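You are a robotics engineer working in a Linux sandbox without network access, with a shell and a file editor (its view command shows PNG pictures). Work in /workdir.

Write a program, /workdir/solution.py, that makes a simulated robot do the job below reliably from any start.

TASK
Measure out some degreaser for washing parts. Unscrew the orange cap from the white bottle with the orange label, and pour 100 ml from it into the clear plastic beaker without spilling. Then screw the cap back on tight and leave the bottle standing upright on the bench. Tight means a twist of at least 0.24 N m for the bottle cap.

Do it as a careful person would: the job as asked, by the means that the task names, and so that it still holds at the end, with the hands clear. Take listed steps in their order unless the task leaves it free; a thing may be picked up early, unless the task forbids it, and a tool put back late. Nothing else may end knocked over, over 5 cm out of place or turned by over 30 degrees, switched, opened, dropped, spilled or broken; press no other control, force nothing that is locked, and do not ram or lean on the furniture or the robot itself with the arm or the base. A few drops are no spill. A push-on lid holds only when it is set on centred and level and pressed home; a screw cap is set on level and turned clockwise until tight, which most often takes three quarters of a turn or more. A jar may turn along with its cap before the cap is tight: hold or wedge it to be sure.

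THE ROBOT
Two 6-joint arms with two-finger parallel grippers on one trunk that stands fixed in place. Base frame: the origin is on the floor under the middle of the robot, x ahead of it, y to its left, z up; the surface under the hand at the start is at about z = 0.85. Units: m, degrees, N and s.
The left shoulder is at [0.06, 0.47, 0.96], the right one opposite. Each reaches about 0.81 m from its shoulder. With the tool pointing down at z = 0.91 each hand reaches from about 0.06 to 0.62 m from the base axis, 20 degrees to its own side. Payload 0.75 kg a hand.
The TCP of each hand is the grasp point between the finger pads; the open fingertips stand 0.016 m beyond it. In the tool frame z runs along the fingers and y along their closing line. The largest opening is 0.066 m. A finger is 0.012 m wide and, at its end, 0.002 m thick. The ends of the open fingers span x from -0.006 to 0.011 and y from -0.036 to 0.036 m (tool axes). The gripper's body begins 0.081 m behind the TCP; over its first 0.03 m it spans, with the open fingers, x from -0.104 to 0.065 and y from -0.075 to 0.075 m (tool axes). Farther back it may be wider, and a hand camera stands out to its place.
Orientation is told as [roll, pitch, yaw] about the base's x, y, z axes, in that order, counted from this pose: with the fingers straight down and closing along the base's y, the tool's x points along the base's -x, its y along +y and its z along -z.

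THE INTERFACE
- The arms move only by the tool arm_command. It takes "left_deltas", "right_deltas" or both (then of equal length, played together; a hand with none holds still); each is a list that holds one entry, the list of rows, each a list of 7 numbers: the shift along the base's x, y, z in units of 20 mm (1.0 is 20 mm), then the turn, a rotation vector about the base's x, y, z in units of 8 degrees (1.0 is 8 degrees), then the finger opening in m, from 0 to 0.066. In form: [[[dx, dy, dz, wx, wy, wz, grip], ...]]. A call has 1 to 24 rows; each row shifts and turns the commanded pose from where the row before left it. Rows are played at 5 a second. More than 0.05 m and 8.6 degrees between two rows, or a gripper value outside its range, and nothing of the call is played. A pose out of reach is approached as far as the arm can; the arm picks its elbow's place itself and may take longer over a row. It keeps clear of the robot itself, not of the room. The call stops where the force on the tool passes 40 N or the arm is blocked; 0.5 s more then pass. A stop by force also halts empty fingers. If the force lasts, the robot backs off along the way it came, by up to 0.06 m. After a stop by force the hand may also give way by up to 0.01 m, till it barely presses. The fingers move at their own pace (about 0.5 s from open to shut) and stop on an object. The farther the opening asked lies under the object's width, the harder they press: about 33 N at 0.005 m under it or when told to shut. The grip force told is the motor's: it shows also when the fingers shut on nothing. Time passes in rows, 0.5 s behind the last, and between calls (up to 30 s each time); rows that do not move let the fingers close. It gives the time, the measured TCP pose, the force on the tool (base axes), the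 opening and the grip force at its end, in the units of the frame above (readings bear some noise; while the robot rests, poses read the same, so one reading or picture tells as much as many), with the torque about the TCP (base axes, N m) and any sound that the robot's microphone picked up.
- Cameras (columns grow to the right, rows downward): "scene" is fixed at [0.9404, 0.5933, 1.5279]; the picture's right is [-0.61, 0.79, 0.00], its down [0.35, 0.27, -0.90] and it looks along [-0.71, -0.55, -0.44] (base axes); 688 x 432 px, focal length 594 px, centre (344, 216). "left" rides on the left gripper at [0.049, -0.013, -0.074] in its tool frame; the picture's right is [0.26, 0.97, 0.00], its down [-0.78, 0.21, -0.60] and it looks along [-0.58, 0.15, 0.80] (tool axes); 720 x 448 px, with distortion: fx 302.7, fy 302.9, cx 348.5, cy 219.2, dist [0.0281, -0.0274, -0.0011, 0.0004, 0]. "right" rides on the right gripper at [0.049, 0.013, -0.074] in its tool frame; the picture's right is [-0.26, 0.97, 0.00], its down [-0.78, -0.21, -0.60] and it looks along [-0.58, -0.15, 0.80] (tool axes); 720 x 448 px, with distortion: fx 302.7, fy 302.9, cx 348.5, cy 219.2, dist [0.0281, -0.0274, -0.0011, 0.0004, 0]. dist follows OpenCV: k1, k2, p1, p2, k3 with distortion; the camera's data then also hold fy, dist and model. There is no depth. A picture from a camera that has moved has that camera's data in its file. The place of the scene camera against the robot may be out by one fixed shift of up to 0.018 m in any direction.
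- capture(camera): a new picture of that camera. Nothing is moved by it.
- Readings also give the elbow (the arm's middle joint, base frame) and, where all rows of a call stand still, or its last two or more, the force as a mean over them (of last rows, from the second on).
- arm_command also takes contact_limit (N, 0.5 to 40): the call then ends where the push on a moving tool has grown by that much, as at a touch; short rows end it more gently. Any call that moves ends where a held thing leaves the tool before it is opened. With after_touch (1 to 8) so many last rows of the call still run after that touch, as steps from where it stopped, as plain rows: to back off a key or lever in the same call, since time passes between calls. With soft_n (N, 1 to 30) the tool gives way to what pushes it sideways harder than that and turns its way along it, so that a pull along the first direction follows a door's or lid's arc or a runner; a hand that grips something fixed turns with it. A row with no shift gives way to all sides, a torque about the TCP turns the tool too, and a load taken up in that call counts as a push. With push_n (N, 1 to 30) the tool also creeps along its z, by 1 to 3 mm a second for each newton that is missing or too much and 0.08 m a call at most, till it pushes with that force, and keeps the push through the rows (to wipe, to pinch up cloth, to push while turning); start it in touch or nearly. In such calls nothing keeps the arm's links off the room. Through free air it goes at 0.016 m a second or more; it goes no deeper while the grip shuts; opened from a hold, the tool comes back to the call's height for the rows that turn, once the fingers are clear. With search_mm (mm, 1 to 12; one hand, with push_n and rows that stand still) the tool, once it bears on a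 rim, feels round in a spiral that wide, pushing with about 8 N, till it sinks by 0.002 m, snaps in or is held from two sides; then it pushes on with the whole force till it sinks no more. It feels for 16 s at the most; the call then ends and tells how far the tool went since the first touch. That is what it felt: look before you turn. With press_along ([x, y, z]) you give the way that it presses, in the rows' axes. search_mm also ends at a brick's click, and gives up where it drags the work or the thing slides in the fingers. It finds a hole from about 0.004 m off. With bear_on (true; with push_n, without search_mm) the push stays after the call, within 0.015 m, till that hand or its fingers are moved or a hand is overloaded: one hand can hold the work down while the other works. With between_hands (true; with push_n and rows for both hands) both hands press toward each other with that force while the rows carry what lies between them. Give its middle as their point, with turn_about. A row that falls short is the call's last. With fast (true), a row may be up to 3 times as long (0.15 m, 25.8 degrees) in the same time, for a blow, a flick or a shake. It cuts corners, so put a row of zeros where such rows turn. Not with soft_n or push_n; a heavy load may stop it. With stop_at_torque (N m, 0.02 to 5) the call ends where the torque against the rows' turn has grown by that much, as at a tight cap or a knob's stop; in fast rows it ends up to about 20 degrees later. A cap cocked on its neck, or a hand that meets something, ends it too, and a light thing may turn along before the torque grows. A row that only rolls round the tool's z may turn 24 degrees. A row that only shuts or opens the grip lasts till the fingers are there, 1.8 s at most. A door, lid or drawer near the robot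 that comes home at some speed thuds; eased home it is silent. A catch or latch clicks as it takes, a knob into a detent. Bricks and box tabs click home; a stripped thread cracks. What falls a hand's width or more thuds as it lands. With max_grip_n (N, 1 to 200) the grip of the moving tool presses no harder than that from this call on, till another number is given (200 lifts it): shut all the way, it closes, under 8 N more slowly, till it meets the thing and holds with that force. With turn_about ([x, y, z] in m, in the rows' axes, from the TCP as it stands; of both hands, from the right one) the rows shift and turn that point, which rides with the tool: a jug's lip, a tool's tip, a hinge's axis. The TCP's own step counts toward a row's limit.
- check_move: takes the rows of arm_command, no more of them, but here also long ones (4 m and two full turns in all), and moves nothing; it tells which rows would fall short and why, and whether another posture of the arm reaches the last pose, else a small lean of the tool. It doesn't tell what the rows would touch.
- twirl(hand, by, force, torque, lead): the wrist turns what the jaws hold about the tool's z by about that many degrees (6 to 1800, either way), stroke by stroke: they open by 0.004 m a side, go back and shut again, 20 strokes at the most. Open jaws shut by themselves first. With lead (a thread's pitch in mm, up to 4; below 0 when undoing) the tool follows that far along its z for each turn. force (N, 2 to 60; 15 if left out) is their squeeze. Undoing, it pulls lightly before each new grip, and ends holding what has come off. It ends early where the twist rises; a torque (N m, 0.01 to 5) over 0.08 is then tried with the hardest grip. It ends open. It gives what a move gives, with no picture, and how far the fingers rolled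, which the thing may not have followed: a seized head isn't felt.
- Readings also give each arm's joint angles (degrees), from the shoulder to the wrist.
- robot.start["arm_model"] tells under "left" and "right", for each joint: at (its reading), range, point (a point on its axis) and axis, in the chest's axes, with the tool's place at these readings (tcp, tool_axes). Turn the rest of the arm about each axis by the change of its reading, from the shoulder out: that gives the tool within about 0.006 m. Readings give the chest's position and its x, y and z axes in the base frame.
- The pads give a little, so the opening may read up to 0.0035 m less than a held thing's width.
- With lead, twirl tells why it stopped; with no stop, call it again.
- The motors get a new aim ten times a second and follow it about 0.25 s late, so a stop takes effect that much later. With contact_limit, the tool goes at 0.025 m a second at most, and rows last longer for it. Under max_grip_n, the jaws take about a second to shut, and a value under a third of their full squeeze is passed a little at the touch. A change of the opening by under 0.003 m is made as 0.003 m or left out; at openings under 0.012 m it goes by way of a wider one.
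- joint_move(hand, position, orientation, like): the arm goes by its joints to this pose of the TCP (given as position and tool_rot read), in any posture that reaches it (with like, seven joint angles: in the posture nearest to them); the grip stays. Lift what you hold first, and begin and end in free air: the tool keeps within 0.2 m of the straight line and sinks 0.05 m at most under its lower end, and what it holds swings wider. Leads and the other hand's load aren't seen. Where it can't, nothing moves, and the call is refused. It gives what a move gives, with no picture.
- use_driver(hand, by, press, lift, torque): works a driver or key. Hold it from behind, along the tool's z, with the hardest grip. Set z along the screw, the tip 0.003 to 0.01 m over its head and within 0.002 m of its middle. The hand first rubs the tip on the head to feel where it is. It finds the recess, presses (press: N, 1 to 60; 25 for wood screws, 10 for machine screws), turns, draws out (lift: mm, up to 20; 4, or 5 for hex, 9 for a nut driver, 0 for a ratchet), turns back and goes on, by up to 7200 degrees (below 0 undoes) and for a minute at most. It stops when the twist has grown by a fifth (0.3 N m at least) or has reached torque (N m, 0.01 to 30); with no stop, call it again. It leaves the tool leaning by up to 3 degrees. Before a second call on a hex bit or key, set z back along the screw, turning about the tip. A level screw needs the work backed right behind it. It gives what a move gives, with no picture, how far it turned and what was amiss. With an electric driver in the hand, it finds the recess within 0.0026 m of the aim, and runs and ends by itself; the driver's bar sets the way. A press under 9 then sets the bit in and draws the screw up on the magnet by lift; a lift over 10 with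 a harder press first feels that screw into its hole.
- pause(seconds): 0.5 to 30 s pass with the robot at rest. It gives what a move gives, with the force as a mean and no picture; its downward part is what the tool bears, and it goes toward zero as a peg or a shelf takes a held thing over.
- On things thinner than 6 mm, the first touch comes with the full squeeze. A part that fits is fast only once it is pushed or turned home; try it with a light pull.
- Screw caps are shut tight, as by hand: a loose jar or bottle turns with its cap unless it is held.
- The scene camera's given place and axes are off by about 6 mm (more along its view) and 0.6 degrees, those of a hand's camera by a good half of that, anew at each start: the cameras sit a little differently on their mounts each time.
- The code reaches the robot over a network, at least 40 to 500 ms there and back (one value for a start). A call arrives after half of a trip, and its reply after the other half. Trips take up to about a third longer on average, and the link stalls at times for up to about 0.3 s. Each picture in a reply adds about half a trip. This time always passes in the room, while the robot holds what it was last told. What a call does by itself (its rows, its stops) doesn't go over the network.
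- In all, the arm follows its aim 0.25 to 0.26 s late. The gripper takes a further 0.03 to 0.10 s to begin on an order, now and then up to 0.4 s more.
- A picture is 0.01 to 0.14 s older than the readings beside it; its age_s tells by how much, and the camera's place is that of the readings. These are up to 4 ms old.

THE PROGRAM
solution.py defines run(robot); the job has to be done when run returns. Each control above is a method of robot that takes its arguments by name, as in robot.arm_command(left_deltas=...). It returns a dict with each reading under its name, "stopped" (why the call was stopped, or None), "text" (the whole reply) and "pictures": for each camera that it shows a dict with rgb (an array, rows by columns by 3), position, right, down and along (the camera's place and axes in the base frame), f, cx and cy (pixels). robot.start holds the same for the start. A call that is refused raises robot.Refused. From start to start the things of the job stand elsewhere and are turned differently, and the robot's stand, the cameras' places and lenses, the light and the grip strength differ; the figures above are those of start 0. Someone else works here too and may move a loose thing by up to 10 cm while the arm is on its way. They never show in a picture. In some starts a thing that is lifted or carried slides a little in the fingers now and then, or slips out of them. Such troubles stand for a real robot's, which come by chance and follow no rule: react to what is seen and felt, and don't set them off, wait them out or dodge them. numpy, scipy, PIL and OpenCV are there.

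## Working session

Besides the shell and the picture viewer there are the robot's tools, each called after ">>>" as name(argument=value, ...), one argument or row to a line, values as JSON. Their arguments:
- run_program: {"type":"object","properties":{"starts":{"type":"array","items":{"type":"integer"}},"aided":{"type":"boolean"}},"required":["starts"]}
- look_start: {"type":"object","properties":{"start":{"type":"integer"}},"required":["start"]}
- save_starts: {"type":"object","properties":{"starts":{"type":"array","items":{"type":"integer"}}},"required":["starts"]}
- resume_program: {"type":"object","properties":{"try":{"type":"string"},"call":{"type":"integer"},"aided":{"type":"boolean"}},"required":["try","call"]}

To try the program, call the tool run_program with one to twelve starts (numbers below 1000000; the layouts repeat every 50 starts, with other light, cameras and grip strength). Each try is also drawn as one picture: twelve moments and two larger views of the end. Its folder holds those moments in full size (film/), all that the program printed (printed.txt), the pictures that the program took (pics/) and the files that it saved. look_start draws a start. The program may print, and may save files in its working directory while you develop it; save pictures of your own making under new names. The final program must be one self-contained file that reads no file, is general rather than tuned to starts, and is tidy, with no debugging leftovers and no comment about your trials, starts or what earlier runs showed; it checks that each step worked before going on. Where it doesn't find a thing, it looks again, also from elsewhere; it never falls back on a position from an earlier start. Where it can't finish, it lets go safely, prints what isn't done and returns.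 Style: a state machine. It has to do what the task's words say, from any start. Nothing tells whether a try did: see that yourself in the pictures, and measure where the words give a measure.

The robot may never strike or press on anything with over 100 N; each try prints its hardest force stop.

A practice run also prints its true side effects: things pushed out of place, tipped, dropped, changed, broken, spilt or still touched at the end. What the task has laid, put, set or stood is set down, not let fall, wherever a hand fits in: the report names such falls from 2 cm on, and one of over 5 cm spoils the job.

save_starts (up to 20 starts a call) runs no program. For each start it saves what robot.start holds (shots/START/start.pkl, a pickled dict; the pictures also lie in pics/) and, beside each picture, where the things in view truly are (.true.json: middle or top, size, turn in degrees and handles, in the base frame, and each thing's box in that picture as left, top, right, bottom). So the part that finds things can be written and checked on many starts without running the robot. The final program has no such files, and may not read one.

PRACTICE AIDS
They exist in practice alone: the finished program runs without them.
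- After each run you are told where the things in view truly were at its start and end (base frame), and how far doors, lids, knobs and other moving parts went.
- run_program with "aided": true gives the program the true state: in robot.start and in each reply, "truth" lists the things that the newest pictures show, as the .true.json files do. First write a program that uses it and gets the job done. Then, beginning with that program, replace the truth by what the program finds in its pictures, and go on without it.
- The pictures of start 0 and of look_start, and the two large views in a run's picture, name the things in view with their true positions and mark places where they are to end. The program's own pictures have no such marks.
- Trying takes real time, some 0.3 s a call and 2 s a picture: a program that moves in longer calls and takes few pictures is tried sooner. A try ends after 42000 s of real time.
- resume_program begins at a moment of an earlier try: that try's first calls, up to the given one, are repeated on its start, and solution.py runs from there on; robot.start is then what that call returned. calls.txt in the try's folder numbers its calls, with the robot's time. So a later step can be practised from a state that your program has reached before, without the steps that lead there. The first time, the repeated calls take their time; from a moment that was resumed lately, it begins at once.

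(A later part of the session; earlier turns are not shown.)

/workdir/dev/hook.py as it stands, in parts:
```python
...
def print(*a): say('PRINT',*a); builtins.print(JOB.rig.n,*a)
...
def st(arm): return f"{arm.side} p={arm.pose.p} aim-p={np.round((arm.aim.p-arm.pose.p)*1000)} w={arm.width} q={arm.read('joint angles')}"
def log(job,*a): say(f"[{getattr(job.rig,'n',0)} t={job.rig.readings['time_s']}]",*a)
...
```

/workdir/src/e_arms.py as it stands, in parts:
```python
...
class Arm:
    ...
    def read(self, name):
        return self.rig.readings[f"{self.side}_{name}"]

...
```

View /workdir/runs/041_start2/film.png

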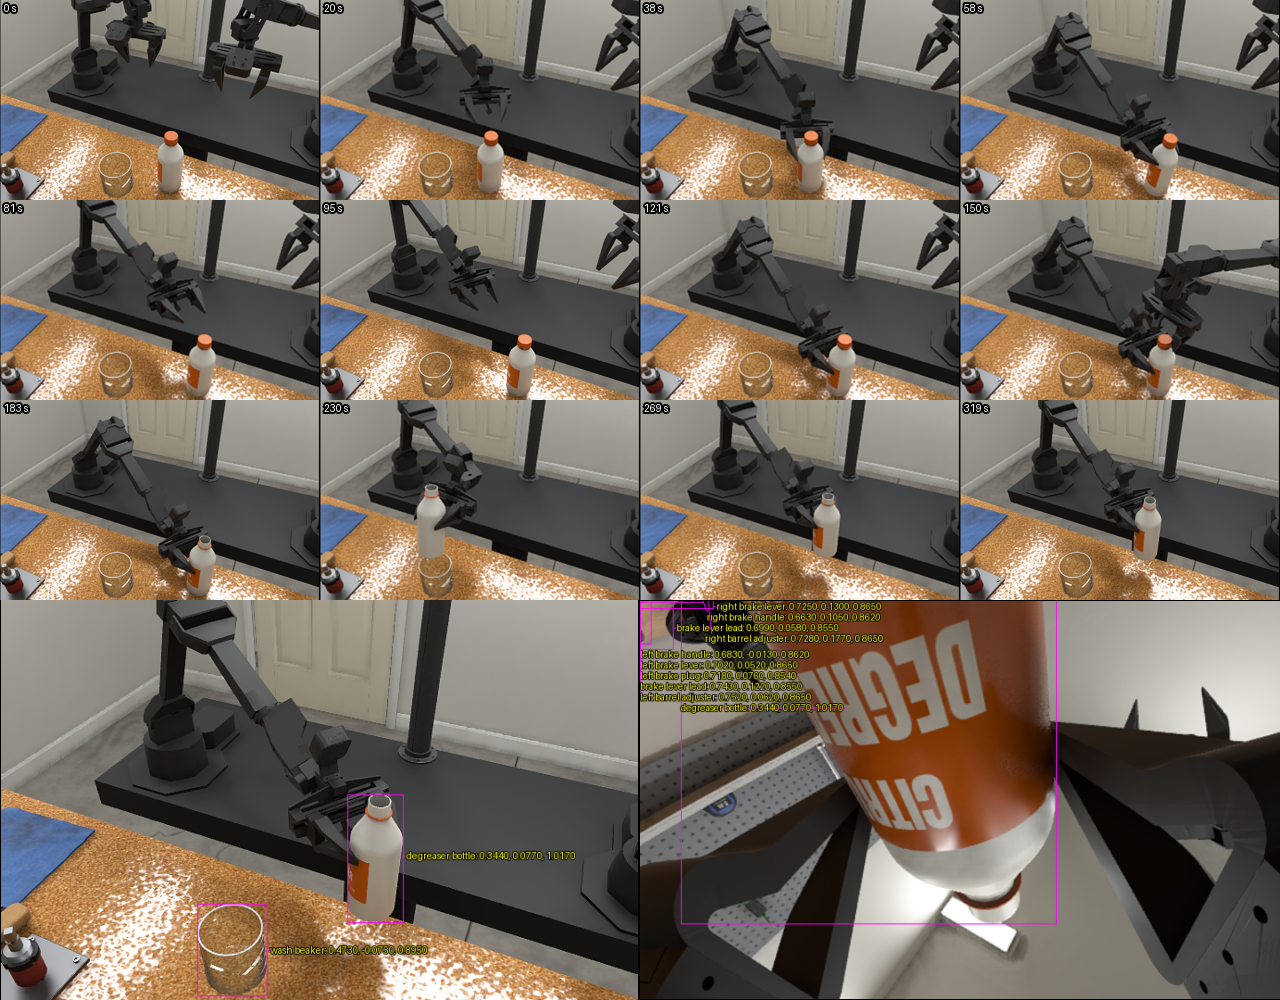

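```bash
cd /workdir; f(){ sed 's/q=\[[^]]*\]//g; s/ ker=.*//; s/held=\[[^]]*\] ax=\[[^]]*\] ratio/ratio/; s/right p=/p=/g' runs/041_start$1/log.txt | grep -v -E "check_beaker|PRINT (straddle|retake)" | cut -c1-200; }; f 13 | grep -v -E "hover|gauge.*V=0.0" | sed -n '1,200p' | awk '/straddle/{n++} n<5' | grep -v sight_cap | sed -n '1,90p'
```

```text
start 13
== 0 t=0.0 survey
[2 t=2.0] survey [0.5597 0.0698 0.85  ] [ 0.4537 -0.1322  0.9496] tle=[0.549, 0.072, 0.944]/0/-97 cap=[0.549, 0.072, 1.033]/0/-97
== 2 t=2.0 approach
== 8 t=11.2 fetch
[11 t=16.1] SETBACK the left hand does not see the cap left p=[0.52   0.1024 1.1206] aim-p=[ 1. -2. 10.] w=0.066  p=[ 0.4046 -0.0531  1.0341] aim-p=[ 2. -1.  5.] w=0.066  tle=[0.549, 0.072, 0.944]/0/-
PRINT fetch: the left hand does not see the cap
== 11 t=16.1 take_stock
== 12 t=18.4 survey
[14 t=20.0] survey [0.5258 0.0874 0.85  ] [ 0.4199 -0.1147  0.9495] tle=[0.549, 0.072, 0.944]/0/-97 cap=[0.549, 0.072, 1.033]/0/-97
== 14 t=20.0 approach
== 29 t=35.7 straddle
== 53 t=58.6 grasp
[59 t=67.3] fit_hold True held=[2.6821 0.5556 0.9541] ax=[ 0.0006 -0.0271]
== 59 t=67.3 bring
[65 t=74.9] lift p=[0.5245 0.0722 0.9731] aim-p=[-0. -0. 56.] w=0.0627 
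[67 t=76.1] check_hold ratio=0.05 loose=False p=[0.5247 0.0724 0.9752] aim-p=[-1. -0. 54.] w=0.0627  tle=[0.539, 0.057, 0.962]/3/-97 cap=[0.541, 0.061, 1.051]/3/-97
[71 t=81.9] check_hold ratio=0.27 loose=False p=[0.345  0.1747 0.9828] aim-p=[-1. -2. 41.] w=0.0627  tle=[0.365, 0.162, 0.972]/2/-65 cap=[0.364, 0.159, 1.062]/2/-65
   land from p=[0.345  0.1747 0.9828] aim-p=[-1. -2. 41.] w=0.0627  to p=[0.3432 0.1722 0.9624] aim-p=[1. 1. 1.] w=0.0619 q=[
[83 t=94.1] check_hold ratio=0.33 loose=False p=[0.3432 0.1723 0.9624] aim-p=[1. 0. 1.] w=0.0619  tle=[0.363, 0.157, 0.946]/7/-65 cap=[0.358, 0.147, 1.035]/7/-65
[83 t=94.1] set_down [0.3539 0.1796 0.8605] [-0.0808 -0.0056  0.9967] tle=[0.363, 0.157, 0.946]/7/-65 cap=[0.358, 0.147, 1.035]/7/-65
== 83 t=94.1 centre
== 87 t=99.9 unscrew
[99 t=114.9] take_cap left p=[0.3551 0.1422 1.0442] aim-p=[-2.  3. 18.] w=0.0318  gf=33.0 tle=[0.364, 0.158, 0.946]/7/-65 cap=[0.359, 0.149, 1.035]/7/-65
[105 t=124.5] sight_mouth cap [-1.0931 -0.7294  2.3745] [ 0.0038 -0.0009] mouth in cap [  3.6614  -3.5853 157.0262] [0.0053 0.0019] tle=[0.364, 0.158, 0.946]/7/-65 cap=[0.355, 0.151, 1.067]/7/-95
[106 t=126.2] pull_cap True left p=[0.3512 0.1445 1.1217] aim-p=[-0. -1.  7.] w=0.0318 
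== 106 t=126.2 carry
[113 t=133.9] lift p=[0.3441 0.1733 0.9717] aim-p=[-0. -1. 52.] w=0.0621 
[115 t=135.0] check_hold ratio=0.36 loose=False p=[0.3442 0.1733 0.9725] aim-p=[-0. -1. 51.] w=0.0621  tle=[0.362, 0.158, 0.957]/2/-65 cap=[0.304, 0.451, 1.152]/7/-118
[120 t=142.2] check_hold ratio=0.39 loose=False p=[0.3313 0.1447 1.1144] aim-p=[ -2. -11.  38.] w=0.0621  tle=[0.346, 0.131, 1.099]/3/-64 cap=[0.304, 0.451, 1.152]/7/-118
== 124 t=149.8 take_aim
[134 t=163.0] check_hold ratio=0.68 loose=False p=[ 0.4286 -0.1978  1.0502] aim-p=[ 2. -0.  5.] w=0.0611  tle=[0.429, -0.229, 1.032]/56/-124 cap=[0.306, 0.05, 1.055]/34/13
[145 t=175.8] take_aim way=3 rim=[ 0.4534 -0.1221  0.9442] dry=[-0.71 -0.65 -0.64 -0.67 -0.7  -0.69 -0.71 -0.69 -0.69 -0.71 -0.68 -0.7  -0.68 -0.36] tle=[0.461, -0.237, 1.003]/55/-124 cap=[0.341, -0.0
== 145 t=175.8 pour
[188 t=207.9] gauge tilt 89.9/89.7 V=32.0 edge=0.0079 off=[-1.  2. -3.] rim=[ 0.445  -0.1037  0.9439] w=0.0611
[190 t=209.4] gauge tilt 89.9/89.8 V=46.6 edge=0.0135 off=[-1.  2. -3.] rim=[ 0.4452 -0.1039  0.9436] w=0.0611
[192 t=210.9] gauge tilt 89.9/89.9 V=53.6 edge=0.0153 off=[-1.  2. -3.] rim=[ 0.4451 -0.1038  0.9436] w=0.0611
[194 t=212.4] gauge tilt 89.9/89.9 V=65.2 edge=0.0146 off=[-0. -0. -3.] rim=[ 0.4443 -0.1022  0.9436] w=0.0611
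[196 t=213.9] gauge tilt 89.9/89.9 V=58.8 edge=0.0159 off=[-1.  1. -4.] rim=[ 0.4452 -0.1037  0.9436] w=0.0611
[198 t=215.4] gauge tilt 89.9/89.9 V=61.0 edge=0.0158 off=[-1.  0. -4.] rim=[ 0.4444 -0.1026  0.9435] w=0.0611
[200 t=216.9] gauge tilt 90.9/90.8 V=69.5 edge=0.0147 off=[-1.  1. -4.] rim=[ 0.4449 -0.1032  0.9432] w=0.0611
[202 t=218.4] gauge tilt 90.9/90.9 V=76.0 edge=0.0121 off=[-1.  0. -4.] rim=[ 0.4448 -0.1032  0.9432] w=0.0611
[204 t=219.9] gauge tilt 90.9/90.9 V=79.6 edge=0.0132 off=[-1.  0. -5.] rim=[ 0.4447 -0.103   0.9432] w=0.0611
== 205 t=221.6 top_up
[207 t=224.3] gauge tilt 85.9/86.0 V=82.9 edge=0.0191 off=[-1.  1. -2.] rim=[ 0.4444 -0.1031  0.9445] w=0.0611
[211 t=233.9] gauge tilt 86.2/86.5 V=87.2 edge=0.0192 off=[-1.  0. -3.] rim=[ 0.4446 -0.1031  0.9443] w=0.0611
[215 t=243.4] gauge tilt 86.6/86.8 V=95.5 edge=0.0213 off=[-1.  0. -3.] rim=[ 0.4442 -0.1028  0.9444] w=0.0611
[219 t=252.8] gauge tilt 86.6/86.8 V=94.9 edge=0.0208 off=[-0.  0. -4.] rim=[ 0.4441 -0.1027  0.9443] w=0.0611
[223 t=262.4] gauge tilt 86.9/87.0 V=98.7 edge=0.0214 off=[-0. -0. -4.] rim=[ 0.4443 -0.1027  0.9442] w=0.0611
== 223 t=262.4 put_back
== 233 t=279.9 bring
PRINT the bottle has slid in the fingers
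[236 t=281.9] fit_hold True held=[ 5.1336 -7.3844  3.1274] ax=[ 0.107  -0.2848]
[236 t=281.9] check_hold ratio=1.04 loose=False p=[ 0.4469 -0.1165  1.0994] aim-p=[ 2. -1.  8.] w=0.0601  tle=[0.448, -0.13, 1.071]/5/-111 cap=[0.304, 0.451, 1.153]/7/-119
[239 t=288.8] check_hold ratio=0.76 loose=False p=[0.3407 0.1785 1.079 ] aim-p=[-0.  2. 15.] w=0.0598  tle=[0.342, 0.163, 1.06]/8/-54 cap=[0.304, 0.451, 1.152]/7/-119
   land from p=[0.3388 0.1817 1.0054] aim-p=[ 1. -0.  6.] w=0.0598  to p=[0.3385 0.1818 0.9763] aim-p=[ 1. -0. -7.] w=0.0597 
PRINT the bottle has slid in the fingers
[250 t=302.0] fit_hold False held=[ 5.1336 -7.3844  3.1274] ax=[ 0.107  -0.2848]
[250 t=302.0] check_hold ratio=1.98 loose=True p=[0.3382 0.1819 0.9763] aim-p=[ 2. -1. -7.] w=0.0597  tle=[0.342, 0.161, 0.946]/6/-51 cap=[0.303, 0.452, 1.153]/7/-119
[250 t=302.0] set_down [0.3553 0.1819 0.8709] [-0.0808 -0.0058  0.9967] tle=[0.342, 0.161, 0.946]/6/-51 cap=[0.303, 0.452, 1.153]/7/-119
== 250 t=302.0 regrip
== 256 t=311.1 straddle
  [258] ~~ heard: thud, thud
[263 t=317.5] SETBACK the right hand does not see the bottle left p=[0.3018 0.4495 1.1658] aim-p=[-2.  1.  4.] w=0.0318  p=[0.297  0.1131 1.0454] aim-p=[3. 2. 6.] w=0.066  tle=[1.127, 0.373, 0.034]/90
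== 263 t=317.5 take_stock
== 263 t=317.5 straddle
[265 t=319.1] SETBACK the right hand does not see the bottle left p=[0.3017 0.4495 1.1659] aim-p=[-2.  1.  4.] w=0.0318  p=[0.2972 0.1134 1.0457] aim-p=[3. 2. 5.] w=0.066  tle=[1.127, 0.373, 0.034]/90
== 265 t=319.1 take_stock
== 265 t=319.1 straddle
[267 t=320.8] SETBACK the right hand does not see the bottle left p=[0.3017 0.4496 1.1659] aim-p=[-2.  0.  4.] w=0.0318  p=[0.2972 0.1134 1.0459] aim-p=[3. 2. 5.] w=0.066  tle=[1.127, 0.373, 0.034]/90
== 267 t=320.8 take_stock
```

View /workdir/runs/041_start13/film.png

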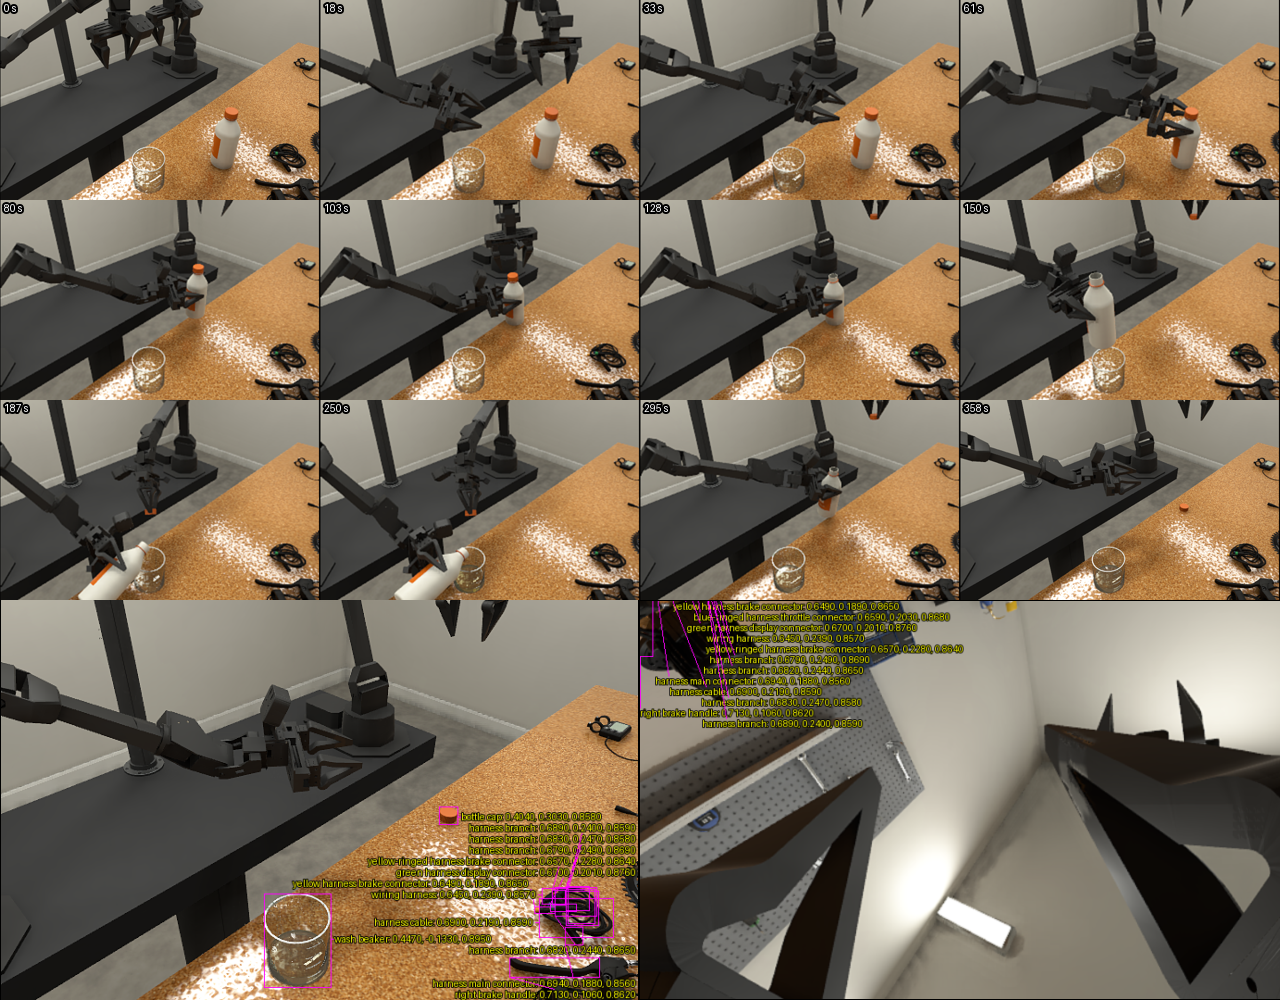

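```bash
cd /workdir; python - <<'E'
import re,glob
for s in (2,3,5,8,10,11,12,13,16,17,19,28):
    out=[]; st=''
    for l in open(f'runs/041_start{s}/log.txt'):
        if l.startswith('=='): st=l.split()[-1]
        m=re.search(r'check_hold.*ratio=([\d.]+).*? w=([\d.]+).*tle=\[(.*?)\]/(\d+)',l)
        if m: out.append(f"{st[:2]}:{float(m[1]):.2f}/{float(m[2])*1000:.1f}/{m[4]}°")
    g=[float(x) for x in re.findall(r'gauge.*w=([\d.]+)',open(f'runs/041_start{s}/log.txt').read())]
    print(s,' '.join(out[:15]),'| pour w',g and (g[0],g[-1]))
E
grep -h "land from" runs/041_start{3,8,10,11,12,16,19,28}/log.txt | sed 's/right p=//g; s/w=[^ ]* *//; s/w=.*//' 
```

```text
2 br:0.03/63.0/3° br:1.74/63.4/7° br:0.04/63.4/7° ca:0.04/62.7/2° ca:0.04/62.7/2° ta:0.94/60.4/58° br:0.19/60.1/8° br:0.17/60.1/9° br:0.14/60.1/10° | pour w []
3 br:0.05/63.1/2° br:0.13/63.1/3° br:0.11/63.1/3° ca:0.09/63.1/2° ca:0.13/63.1/2° ta:0.35/63.1/59° br:0.41/63.1/1° br:0.11/63.1/0° br:0.09/63.1/1° ca:0.08/63.1/2° ca:0.11/63.1/2° ta:0.33/63.1/60° br:0.43/63.0/1° br:0.09/63.0/0° br:0.09/63.0/1° | pour w (0.0631, 0.0631)
5 ca:0.05/62.9/4° br:0.08/62.9/6° br:0.01/62.9/1° br:0.01/62.9/1° ca:0.13/62.9/8° ca:0.15/62.9/8° ta:0.11/62.9/62° br:0.07/62.9/5° br:0.03/62.9/0° br:0.02/62.9/2° ca:0.12/62.9/7° br:0.12/62.9/8° br:0.02/62.9/1° br:0.02/62.9/2° ca:0.11/62.9/7° | pour w []
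8 br:0.03/62.5/2° br:0.37/62.5/3° br:0.35/62.2/3° ca:0.45/61.5/1° ca:0.56/61.5/1° ta:0.53/61.2/60° br:0.29/61.2/2° br:0.60/61.0/4° br:0.59/61.0/4° | pour w (0.0612, 0.0612)
10 br:0.01/62.8/2° br:0.01/62.8/3° br:0.01/62.8/2° ca:0.00/62.8/3° ca:0.00/62.8/2° ta:0.02/62.0/59° br:0.02/62.0/0° br:0.04/62.0/3° br:0.05/62.0/1° | pour w (0.062, 0.062)
11 br:0.06/63.0/3° br:0.11/63.0/2° br:0.16/63.0/5° ca:0.04/63.0/0° ca:0.08/63.0/0° ta:0.53/63.0/63° br:1.07/63.0/6° br:0.09/63.0/0° br:0.10/63.0/1° | pour w (0.063, 0.063)
12 br:0.04/62.9/1° br:0.09/62.6/3° br:0.03/62.6/2° ca:0.05/62.6/2° br:0.04/62.6/2° br:0.04/62.6/2° br:0.02/62.6/1° ca:0.03/63.2/2° ca:0.04/63.2/2° ta:0.34/63.2/57° br:0.29/63.2/6° br:0.20/63.2/2° br:0.20/63.2/4° | pour w (0.0632, 0.0632)
13 br:0.05/62.7/3° br:0.27/62.7/2° br:0.33/61.9/7° ca:0.36/62.1/2° ca:0.39/62.1/3° ta:0.68/61.1/56° br:1.04/60.1/5° br:0.76/59.8/8° br:1.98/59.7/6° | pour w (0.0611, 0.0611)
16 br:0.00/62.9/2° br:0.00/62.9/1° br:0.00/62.9/1° ca:0.00/62.6/2° ca:0.00/62.6/2° ta:0.00/61.2/61° br:0.00/60.2/9° br:0.00/60.1/8° br:0.00/60.1/9° | pour w (0.0612, 0.0603)
17 br:0.10/62.7/3° br:0.46/62.7/1° br:0.47/62.7/1° ca:0.02/62.4/3° ca:0.10/62.2/1° ta:0.53/62.2/57° br:0.58/62.2/4° br:0.38/62.2/3° br:0.33/62.2/4° | pour w (0.0622, 0.0622)
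19 br:0.04/63.0/2° br:0.06/63.0/2° br:0.08/62.8/5° ca:0.02/62.8/0° ca:0.12/62.8/0° ta:0.44/62.8/55° br:0.36/62.5/4° br:0.09/62.5/1° br:0.03/62.5/0° | pour w (0.0628, 0.0625)
28 br:0.07/63.4/1° br:0.15/63.4/3° br:0.18/63.4/6° ca:0.03/63.4/1° ca:0.04/63.4/1° ta:0.42/63.4/50° br:0.41/63.3/9° br:0.09/63.3/2° br:0.15/63.3/3° | pour w (0.0634, 0.0633)
   land from [0.3855 0.1508 0.9727] aim-p=[-0.  1. 14.] to [0.384 0.151 0.948] aim-p=[1. 1. 3.] 
   land from [0.3855 0.1528 0.9883] aim-p=[-0.  2. 14.] to [0.3848 0.1518 0.9473] aim-p=[0. 3. 1.] 
   land from [0.3872 0.1541 0.987 ] aim-p=[ 2. -1. 11.] q to [0.3877 0.1522 0.9472] aim-p=[ 2.  1. -3.] 
   land from [0.3718 0.1606 0.9779] aim-p=[-2.  1. 15.] to [0.3708 0.1604 0.9523] aim-p=[-1.  1.  5.] 
   land from [0.3713 0.1625 0.9923] aim-p=[-4. -0. 11.] q to [0.3708 0.1614 0.9571] aim-p=[-3.  1. -2.] 
   land from [0.3974 0.1378 0.9759] aim-p=[ 0.  2. 16.] to [0.3971 0.1386 0.9519] aim-p=[0. 1. 4.] 
   land from [0.3978 0.1411 0.9918] aim-p=[ 1.  0. 12.] q to [0.3974 0.1404 0.9644] aim-p=[1. 1. 3.] 
   land from [0.3936 0.1353 0.9673] aim-p=[-3. -1. 47.] q to [0.3905 0.1325 0.9473] aim-p=[0. 1. 7.] 
   land from [0.3962 0.1834 1.0041] aim-p=[-1.  0. 13.] q to [0.3958 0.1833 0.9638] aim-p=[-1.  0. -0.] 
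   land from [0.3791 0.1173 0.9723] aim-p=[ 3.  2. 15.] to [0.3799 0.1174 0.9502] aim-p=[2. 2. 7.] 
   land from [0.3816 0.1188 0.9662] aim-p=[ 0.  1. 51.] to [0.3815 0.1186 0.9494] aim-p=[0. 1. 2.] 
   land from [0.3889 0.1232 0.994 ] aim-p=[-1.  3. 13.] to [0.3872 0.1232 0.9582] aim-p=[1. 3. 1.] 
   land from [0.3981 0.1355 0.9741] aim-p=[-0.  4. 17.] to [0.3981 0.137  0.9561] aim-p=[-0.  3.  5.] 
   land from [0.3978 0.1404 0.9965] aim-p=[-0. -0. 11.] to [0.3976 0.1386 0.9655] aim-p=[ 0.  2. -0.] 
   land from [0.3619 0.1651 0.9724] aim-p=[ 1. -3. 50.] q to [0.3616 0.1606 0.954 ] aim-p=[1. 2. 2.] 
   land from [0.3648 0.1661 0.9938] aim-p=[ 2. -1. 13.] to [0.3651 0.1647 0.9521] aim-p=[2. 0. 6.] 
   land from left p=[0.3908 0.1575 1.0547] aim-p=[-4.  2. 20.] q to left p=[0.3885 0.1587 1.0345] aim-p=[-2.  1.  5.] 
   land from [0.345  0.1676 0.9844] aim-p=[-3. -1. 52.] to [0.3422 0.1644 0.9621] aim-p=[-0.  2.  2.] 
   land from [0.3453 0.1713 1.0018] aim-p=[ 0. -2. 12.] to [0.3457 0.1689 0.9635] aim-p=[-0.  0.  2.] 
```

```bash
cd /workdir; f(){ sed 's/q=\[[^]]*\]//g; s/ ker=.*//; s/held=\[[^]]*\] ax=\[[^]]*\] ratio/ratio/; s/right p=/p=/g' runs/041_start$1/log.txt | grep -v -E "check_beaker|PRINT (straddle|retake)" | cut -c1-250; }; for s in 3 17; do echo "--- $s"; f $s | awk '/ offer$/{n++} n>=1' | head -22; done; echo; grep -h -E "hook|tighten " runs/041_start{5,8,10,11,12,16,19,28}/log.txt | sed 's/q=\[[^]]*\]//; s/ ker=.*//; s/left p=[^]]*\]//' | cut -c1-230
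```

```text
--- 3
== 266 t=350.6 offer
[270 t=355.0] sight_mouth cap [-0.577   0.4331  3.182 ] [-0.0043 -0.0012] mouth in cap [  5.8002   0.4404 119.5421] [ 0.1349 -0.0615] tle=[0.385, 0.154, 0.944]/1/-52 cap=[0.373, 0.162, 1.103]/8/-80
[273 t=358.7] sight_mouth cap [-0.7837  0.2065  3.0412] [-0.0043 -0.0012] mouth in cap [  0.1004   0.1381 143.0718] [-0.0088 -0.0107] tle=[0.385, 0.154, 0.944]/1/-52 cap=[0.384, 0.152, 1.08]/1/-80
== 273 t=358.7 seat
[279 t=365.3] sight_mouth cap [-0.9507  0.2791  3.316 ] [-0.0043 -0.0012] mouth in cap [  0.697    1.1862 159.3585] [ 0.0031 -0.0042] tle=[0.385, 0.154, 0.944]/1/-52 cap=[0.383, 0.152, 1.064]/0/-80
[287 t=380.0] hook gap=1.2 left p=[0.3864 0.1547 1.0448] aim-p=[-6. -4.  7.] w=0.0323 
== 289 t=381.2 retake
[293 t=385.6] SETBACK the left hand does not see the cap left p=[0.3816 0.1505 1.0442] aim-p=[-1. -0.  8.] w=0.066  p=[0.3883 0.153  0.9461] aim-p=[ 1. -0. -2.] w=0.063  tle=[0.384, 0.154, 0.944]/0/-52 cap=[0.384, 0.153, 1.037]/0/-80
== 293 t=385.6 take_stock
== 295 t=390.0 put_back
== 297 t=393.7 bring
== 298 t=393.7 centre
[301 t=398.1] sight_cap in tool [-13.5367  -0.1666  68.8516] [-0.0907 -0.0459] cam=0.64 left p=[0.3711 0.1722 1.1107] aim-p=[ 0. -3.  5.] w=0.066 
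== 302 t=401.3 retake
[305 t=405.2] sight_cap in tool [-1.7403 -0.1872 42.3162] [ 0.035 -0.045] cam=0.64 left p=[0.3845 0.1541 1.0835] aim-p=[ 0. -0.  6.] w=0.066 
[309 t=409.8] sight_cap in tool [ 0.2993  0.5227 21.608 ] [-0.0025  0.0078] cam=0.64 left p=[0.3861 0.1558 1.0618] aim-p=[1. 1. 1.] w=0.066 
[317 t=418.6] sight_cap in tool [-0.37   -0.3636  3.9172] [ 0.0018 -0.0022] cam=0.64 left p=[0.3856 0.1549 1.0437] aim-p=[-2.  1. 22.] w=0.066 
[325 t=426.6] sight_cap in tool [0.4197 0.0948 4.916 ] [ 0.006  -0.0069] cam=0.64 left p=[0.3857 0.1558 1.0446] aim-p=[-1. -1. 10.] w=0.066 
[333 t=434.6] SETBACK the left hand does not see the cap left p=[0.3856 0.156  1.0405] aim-p=[1. 1. 5.] w=0.066  p=[0.3881 0.1529 0.9459] aim-p=[ 1. -0. -2.] w=0.063  tle=[0.384, 0.154, 0.944]/0/-52 cap=[0.384, 0.154, 1.037]/0/-80
== 333 t=434.6 take_stock
== 335 t=439.0 put_back
== 337 t=442.6 bring
--- 17
== 284 t=298.7 offer
[288 t=302.2] sight_mouth cap [-1.9803 -0.0523  4.7881] [0.0072 0.0014] mouth in cap [  7.2762 -11.3915 127.0324] [ 0.0399 -0.1514] tle=[0.375, 0.143, 0.946]/4/-63 cap=[0.368, 0.161, 1.107]/9/-82
[291 t=305.0] sight_mouth cap [-1.8521 -0.014   4.7541] [0.0072 0.0014] mouth in cap [ -0.2914  -3.2955 134.907 ] [ 0.033  -0.0399] tle=[0.375, 0.144, 0.946]/4/-63 cap=[0.369, 0.141, 1.089]/4/-82
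== 291 t=305.0 seat
[295 t=308.5] sight_mouth cap [-1.8625  0.0938  4.9739] [0.0072 0.0014] mouth in cap [ -0.5607  -1.6837 161.6401] [-0.0017  0.0072] tle=[0.375, 0.144, 0.946]/4/-63 cap=[0.371, 0.138, 1.062]/4/-82
[307 t=324.1] hook gap=3.2 left p=[0.3739 0.1356 1.0507] aim-p=[-5. -1. 13.] w=0.0319 
== 309 t=325.2 tighten
[330 t=354.2] pull_cap False left p=[0.3739 0.135  1.049 ] aim-p=[-6. -1. 16.] w=0.0319 
[330 t=354.2] tighten turned=341 idle=0.06 [0.02 0.06 0.09 0.04 0.06 0.05 0.07 0.07 0.03 0.05 0.09 0.13] w=0.0319 tle=[0.375, 0.143, 0.945]/4/-63 cap=[0.371, 0.138, 1.038]/4/-63
== 330 t=354.2 retake
[334 t=360.6] SETBACK the left hand does not see the cap left p=[0.3699 0.1312 1.0478] aim-p=[-2.  3. 17.] w=0.0658  p=[0.3652 0.1515 0.9619] aim-p=[-3. -1. -2.] w=0.0619  tle=[0.375, 0.143, 0.946]/4/-63 cap=[0.37, 0.138, 1.038]/4/-63
== 334 t=360.6 take_stock
== 337 t=364.9 put_back
== 339 t=368.2 bring
== 340 t=368.2 centre
[343 t=372.0] sight_cap in tool [-13.2388  -2.5133  70.7239] [-0.1101 -0.1694] cam=0.61 left p=[0.3631 0.1582 1.1108] aim-p=[-1. -3.  5.] w=0.0658 
== 344 t=373.9 retake
[347 t=377.4] sight_cap in tool [ 0.0899 -1.4758 37.4944] [ 0.0079 -0.0085] cam=0.62 left p=[0.3694 0.1341 1.0819] aim-p=[ 1. -0.  5.] w=0.0658 
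[350 t=380.0] sight_cap in tool [-1.416   0.4233 20.7666] [-0.0001  0.001 ] cam=0.67 left p=[0.3729 0.1346 1.0666] aim-p=[1. 1. 5.] w=0.0658 
[358 t=387.3] SETBACK the left hand does not see the cap left p=[0.3744 0.1374 1.0511] aim-p=[-3.  0. 17.] w=0.0658  p=[0.3651 0.1516 0.9619] aim-p=[-3. -2. -2.] w=0.0619  tle=[0.375, 0.143, 0.945]/4/-63 cap=[0.37, 0.138, 1.038]/4/-63
== 358 t=387.3 take_stock
== 361 t=391.8 put_back

[252 t=337.3] hook gap=-2.6  aim-p=[-3. -0. 12.] w=0.0321 
[262 t=355.4] tighten turned=259 idle=0.04 [0.25 0.38 0.4  0.39 0.43] w=0.0318 tle=[0.379, 0.173, 0.947]/1/21 cap=[0.38, 0.173, 1.036]/1/97
[226 t=261.8] hook gap=3.8  aim-p=[-4. -4.  2.] w=0.0318 
[236 t=280.1] tighten turned=291 idle=0.03 [0.14 0.39 0.38 0.42] w=0.0318 tle=[0.387, 0.142, 0.945]/3/-104 cap=[0.384, 0.138, 1.035]/3/-70
[267 t=301.6] hook gap=4.9  aim-p=[-4. -4.  8.] w=0.032 
[289 t=331.9] tighten turned=333 idle=0.03 [0.08 0.07 0.1  0.06 0.07 0.08 0.07 0.07 0.09 0.11 0.1  0.09] w=0.032 tle=[0.382, 0.147, 0.944]/1/84 cap=[0.381, 0.147, 1.035]/1/72
[310 t=367.5] tighten turned=479 idle=0.03 [0.08 0.07 0.1  0.06 0.07 0.08 0.07 0.07 0.09 0.11 0.1  0.09 0.18 0.35 0.37 0.43] w=0.032 tle=[0.383, 0.146, 0.944]/0/83 cap=[0.383, 0.145, 1.034]/0/-73
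[229 t=277.6] hook gap=1.5  aim-p=[-5. -6.  3.] w=0.0319 
[239 t=293.2] tighten turned=259 idle=0.03 [0.21 0.31 0.36 0.37 0.43] w=0.0319 tle=[0.402, 0.175, 0.944]/1/-22 cap=[0.401, 0.175, 1.034]/1/45
[286 t=342.1] hook gap=2.1  aim-p=[-4. -4.  0.] w=0.0323 
[295 t=357.7] tighten turned=258 idle=0.03 [0.21 0.34 0.35 0.41] w=0.0323 tle=[0.374, 0.135, 0.945]/2/39 cap=[0.373, 0.131, 1.034]/2/104
[246 t=382.4] hook gap=8.6  aim-p=[-7. -2.  8.] w=0.0318 
[262 t=408.3] hook gap=10.9  aim-p=[3. 1. 5.] w=0.0318 
[273 t=428.1] hook gap=1.9  aim-p=[1. 3. 2.] w=0.0318 
[283 t=447.9] tighten turned=261 idle=0.10 [0.26 0.36 0.39 0.42 0.47] w=0.0318 tle=[0.389, 0.135, 0.947]/8/127 cap=[0.383, 0.124, 1.035]/8/-167
[242 t=310.0] hook gap=1.7  aim-p=[-7. -7.  2.] w=0.0319 
[251 t=325.9] tighten turned=258 idle=0.03 [0.29 0.36 0.36 0.42] w=0.0318 tle=[0.371, 0.163, 0.944]/1/-26 cap=[0.37, 0.162, 1.034]/1/44
[339 t=368.7] hook gap=3.2  aim-p=[-4. -2.  7.] w=0.0318 
[360 t=398.2] tighten turned=336 idle=0.03 [0.08 0.07 0.05 0.11 0.09 0.09 0.08 0.12 0.11 0.1  0.09] w=0.0318 tle=[0.366, 0.161, 0.945]/2/-80 cap=[0.362, 0.16, 1.035]/3/-91
[380 t=421.1] tighten turned=351 idle=0.03 [0.08 0.07 0.05 0.11 0.09 0.09 0.08 0.12 0.11 0.1  0.09 0.21 0.25 0.25 0.32 0.35 0.41] w=0.0319 tle=[0.366, 0.161, 0.945]/2/-80 cap=[0.362, 0.16, 1.035]/3/-106
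```

```bash
cd /workdir; ls; wc -l src/*.py; cat dev/mk.sh; cat src/a_head.py
```

```text
dev
pics
runs
shots
solution.py
src
start0
  114 src/a_head.py
  257 src/b_view.py
  197 src/c_find.py
   27 src/d_level.py
  217 src/e_arms.py
  131 src/f_plan.py
  736 src/g_job.py
 1679 total
#!/bin/bash
cat /workdir/src/*.py "$@" > /workdir/solution.py
"""Pour 100 ml of degreaser from the capped bottle into the beaker, then close the bottle.

The right hand holds and tips the bottle. The left hand works the cap, and its camera
watches the level. The arms' readings are some degrees off, so every fine move is made
from what the camera of a hand sees. Lengths are in m, angles in degrees, volumes in ml.
"""
import math
from collections import Counter
from contextlib import suppress
from functools import cache, cached_property

import cv2
import numpy as np
from scipy.ndimage import gaussian_filter1d
from scipy.optimize import least_squares
from scipy.spatial.transform import Rotation

UP = np.array([0.0, 0.0, 1.0])
BENCH = 0.85
DOSE = 100.0

# The things are solids of revolution: (height over the foot, radius).
BODY = ((0.0, 0.0308), (0.004, 0.0338), (0.126, 0.0338), (0.132, 0.0328), (0.163, 0.0156))
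RING = ((0.1707, 0.0166), (0.1727, 0.0166))
NECK = ((0.1727, 0.014), (0.188, 0.014))
CAP = ((0.175, 0.017), (0.190, 0.017), (0.191, 0.016))
BODY_RADIUS, MOUTH, BORE, CAP_MIDDLE, CAP_TOP = 0.034, 0.188, 0.0128, 0.183, 0.191
BEAKER = ((0.004, 0.043), (0.090, 0.0435))
BEAKER_TOP = ((0.082, 0.046), (0.090, 0.046))
RIM, RIM_RADIUS = 0.089, 0.042


class Setback(Exception):
    """A step did not work."""


# ---------------------------------------------------------------- geometry

def norm(v):
    return float(np.linalg.norm(v))


def unit(v):
    return np.asarray(v, float) / norm(v)


def turn(vector):
    """Rotation matrix of a rotation vector."""
    return Rotation.from_rotvec(np.asarray(vector, float), degrees=True).as_matrix()


def turn_of(matrix):
    return Rotation.from_matrix(matrix).as_rotvec(degrees=True)


def swing(a, b):
    """The least rotation that takes direction a to direction b."""
    axis = np.cross(a, b)
    return turn(axis / max(norm(axis), 1e-9) * angle(a, b))


def angle(a, b):
    return math.degrees(math.atan2(norm(np.cross(a, b)), float(np.dot(a, b))))


def heading(degrees):
    return np.array([math.cos(math.radians(degrees)), math.sin(math.radians(degrees)), 0.0])


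def bearing(v):
    return math.degrees(math.atan2(v[1], v[0]))


def circle(height, radius, count=48):
    a = np.linspace(0, 2 * np.pi, count, endpoint=False)
    return np.c_[radius * np.cos(a), radius * np.sin(a), np.full(count, height)]


def finger(side, width):
    """The corners of a finger in the tool's frame."""
    sections = ((0.016, 0.006, 0.003), (-0.030, 0.016, 0.024), (-0.062, 0.024, 0.045))
    return np.array([(x, side * (width / 2 + y), z) for z, half, thick in sections for x in (-half, half) for y in (0, thick)])


class Pose:
    """A place p and axes R. For a thing, p is the middle of its foot and z its axis."""

    def __init__(self, p, R=None):
        self.p = np.array(p, float)
        self.R = np.eye(3) if R is None else np.array(R, float)

    def __matmul__(self, other):
        return Pose(self.place(other.p), self.R @ other.R)

    @property
    def axis(self):
        return self.R[:, 2]

    @property
    def inverse(self):
        return Pose(-self.R.T @ self.p, self.R.T)

    def place(self, local):
        return np.asarray(local, float) @ self.R.T + self.p

    def at(self, height):
        return self.p + height * self.axis

    def shifted(self, by):
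        return Pose(self.p + by, self.R)

    def turned(self, rotation, about=None):
        about = self.p if about is None else about
        return Pose(about + rotation @ (self.p - about), rotation @ self.R)
```

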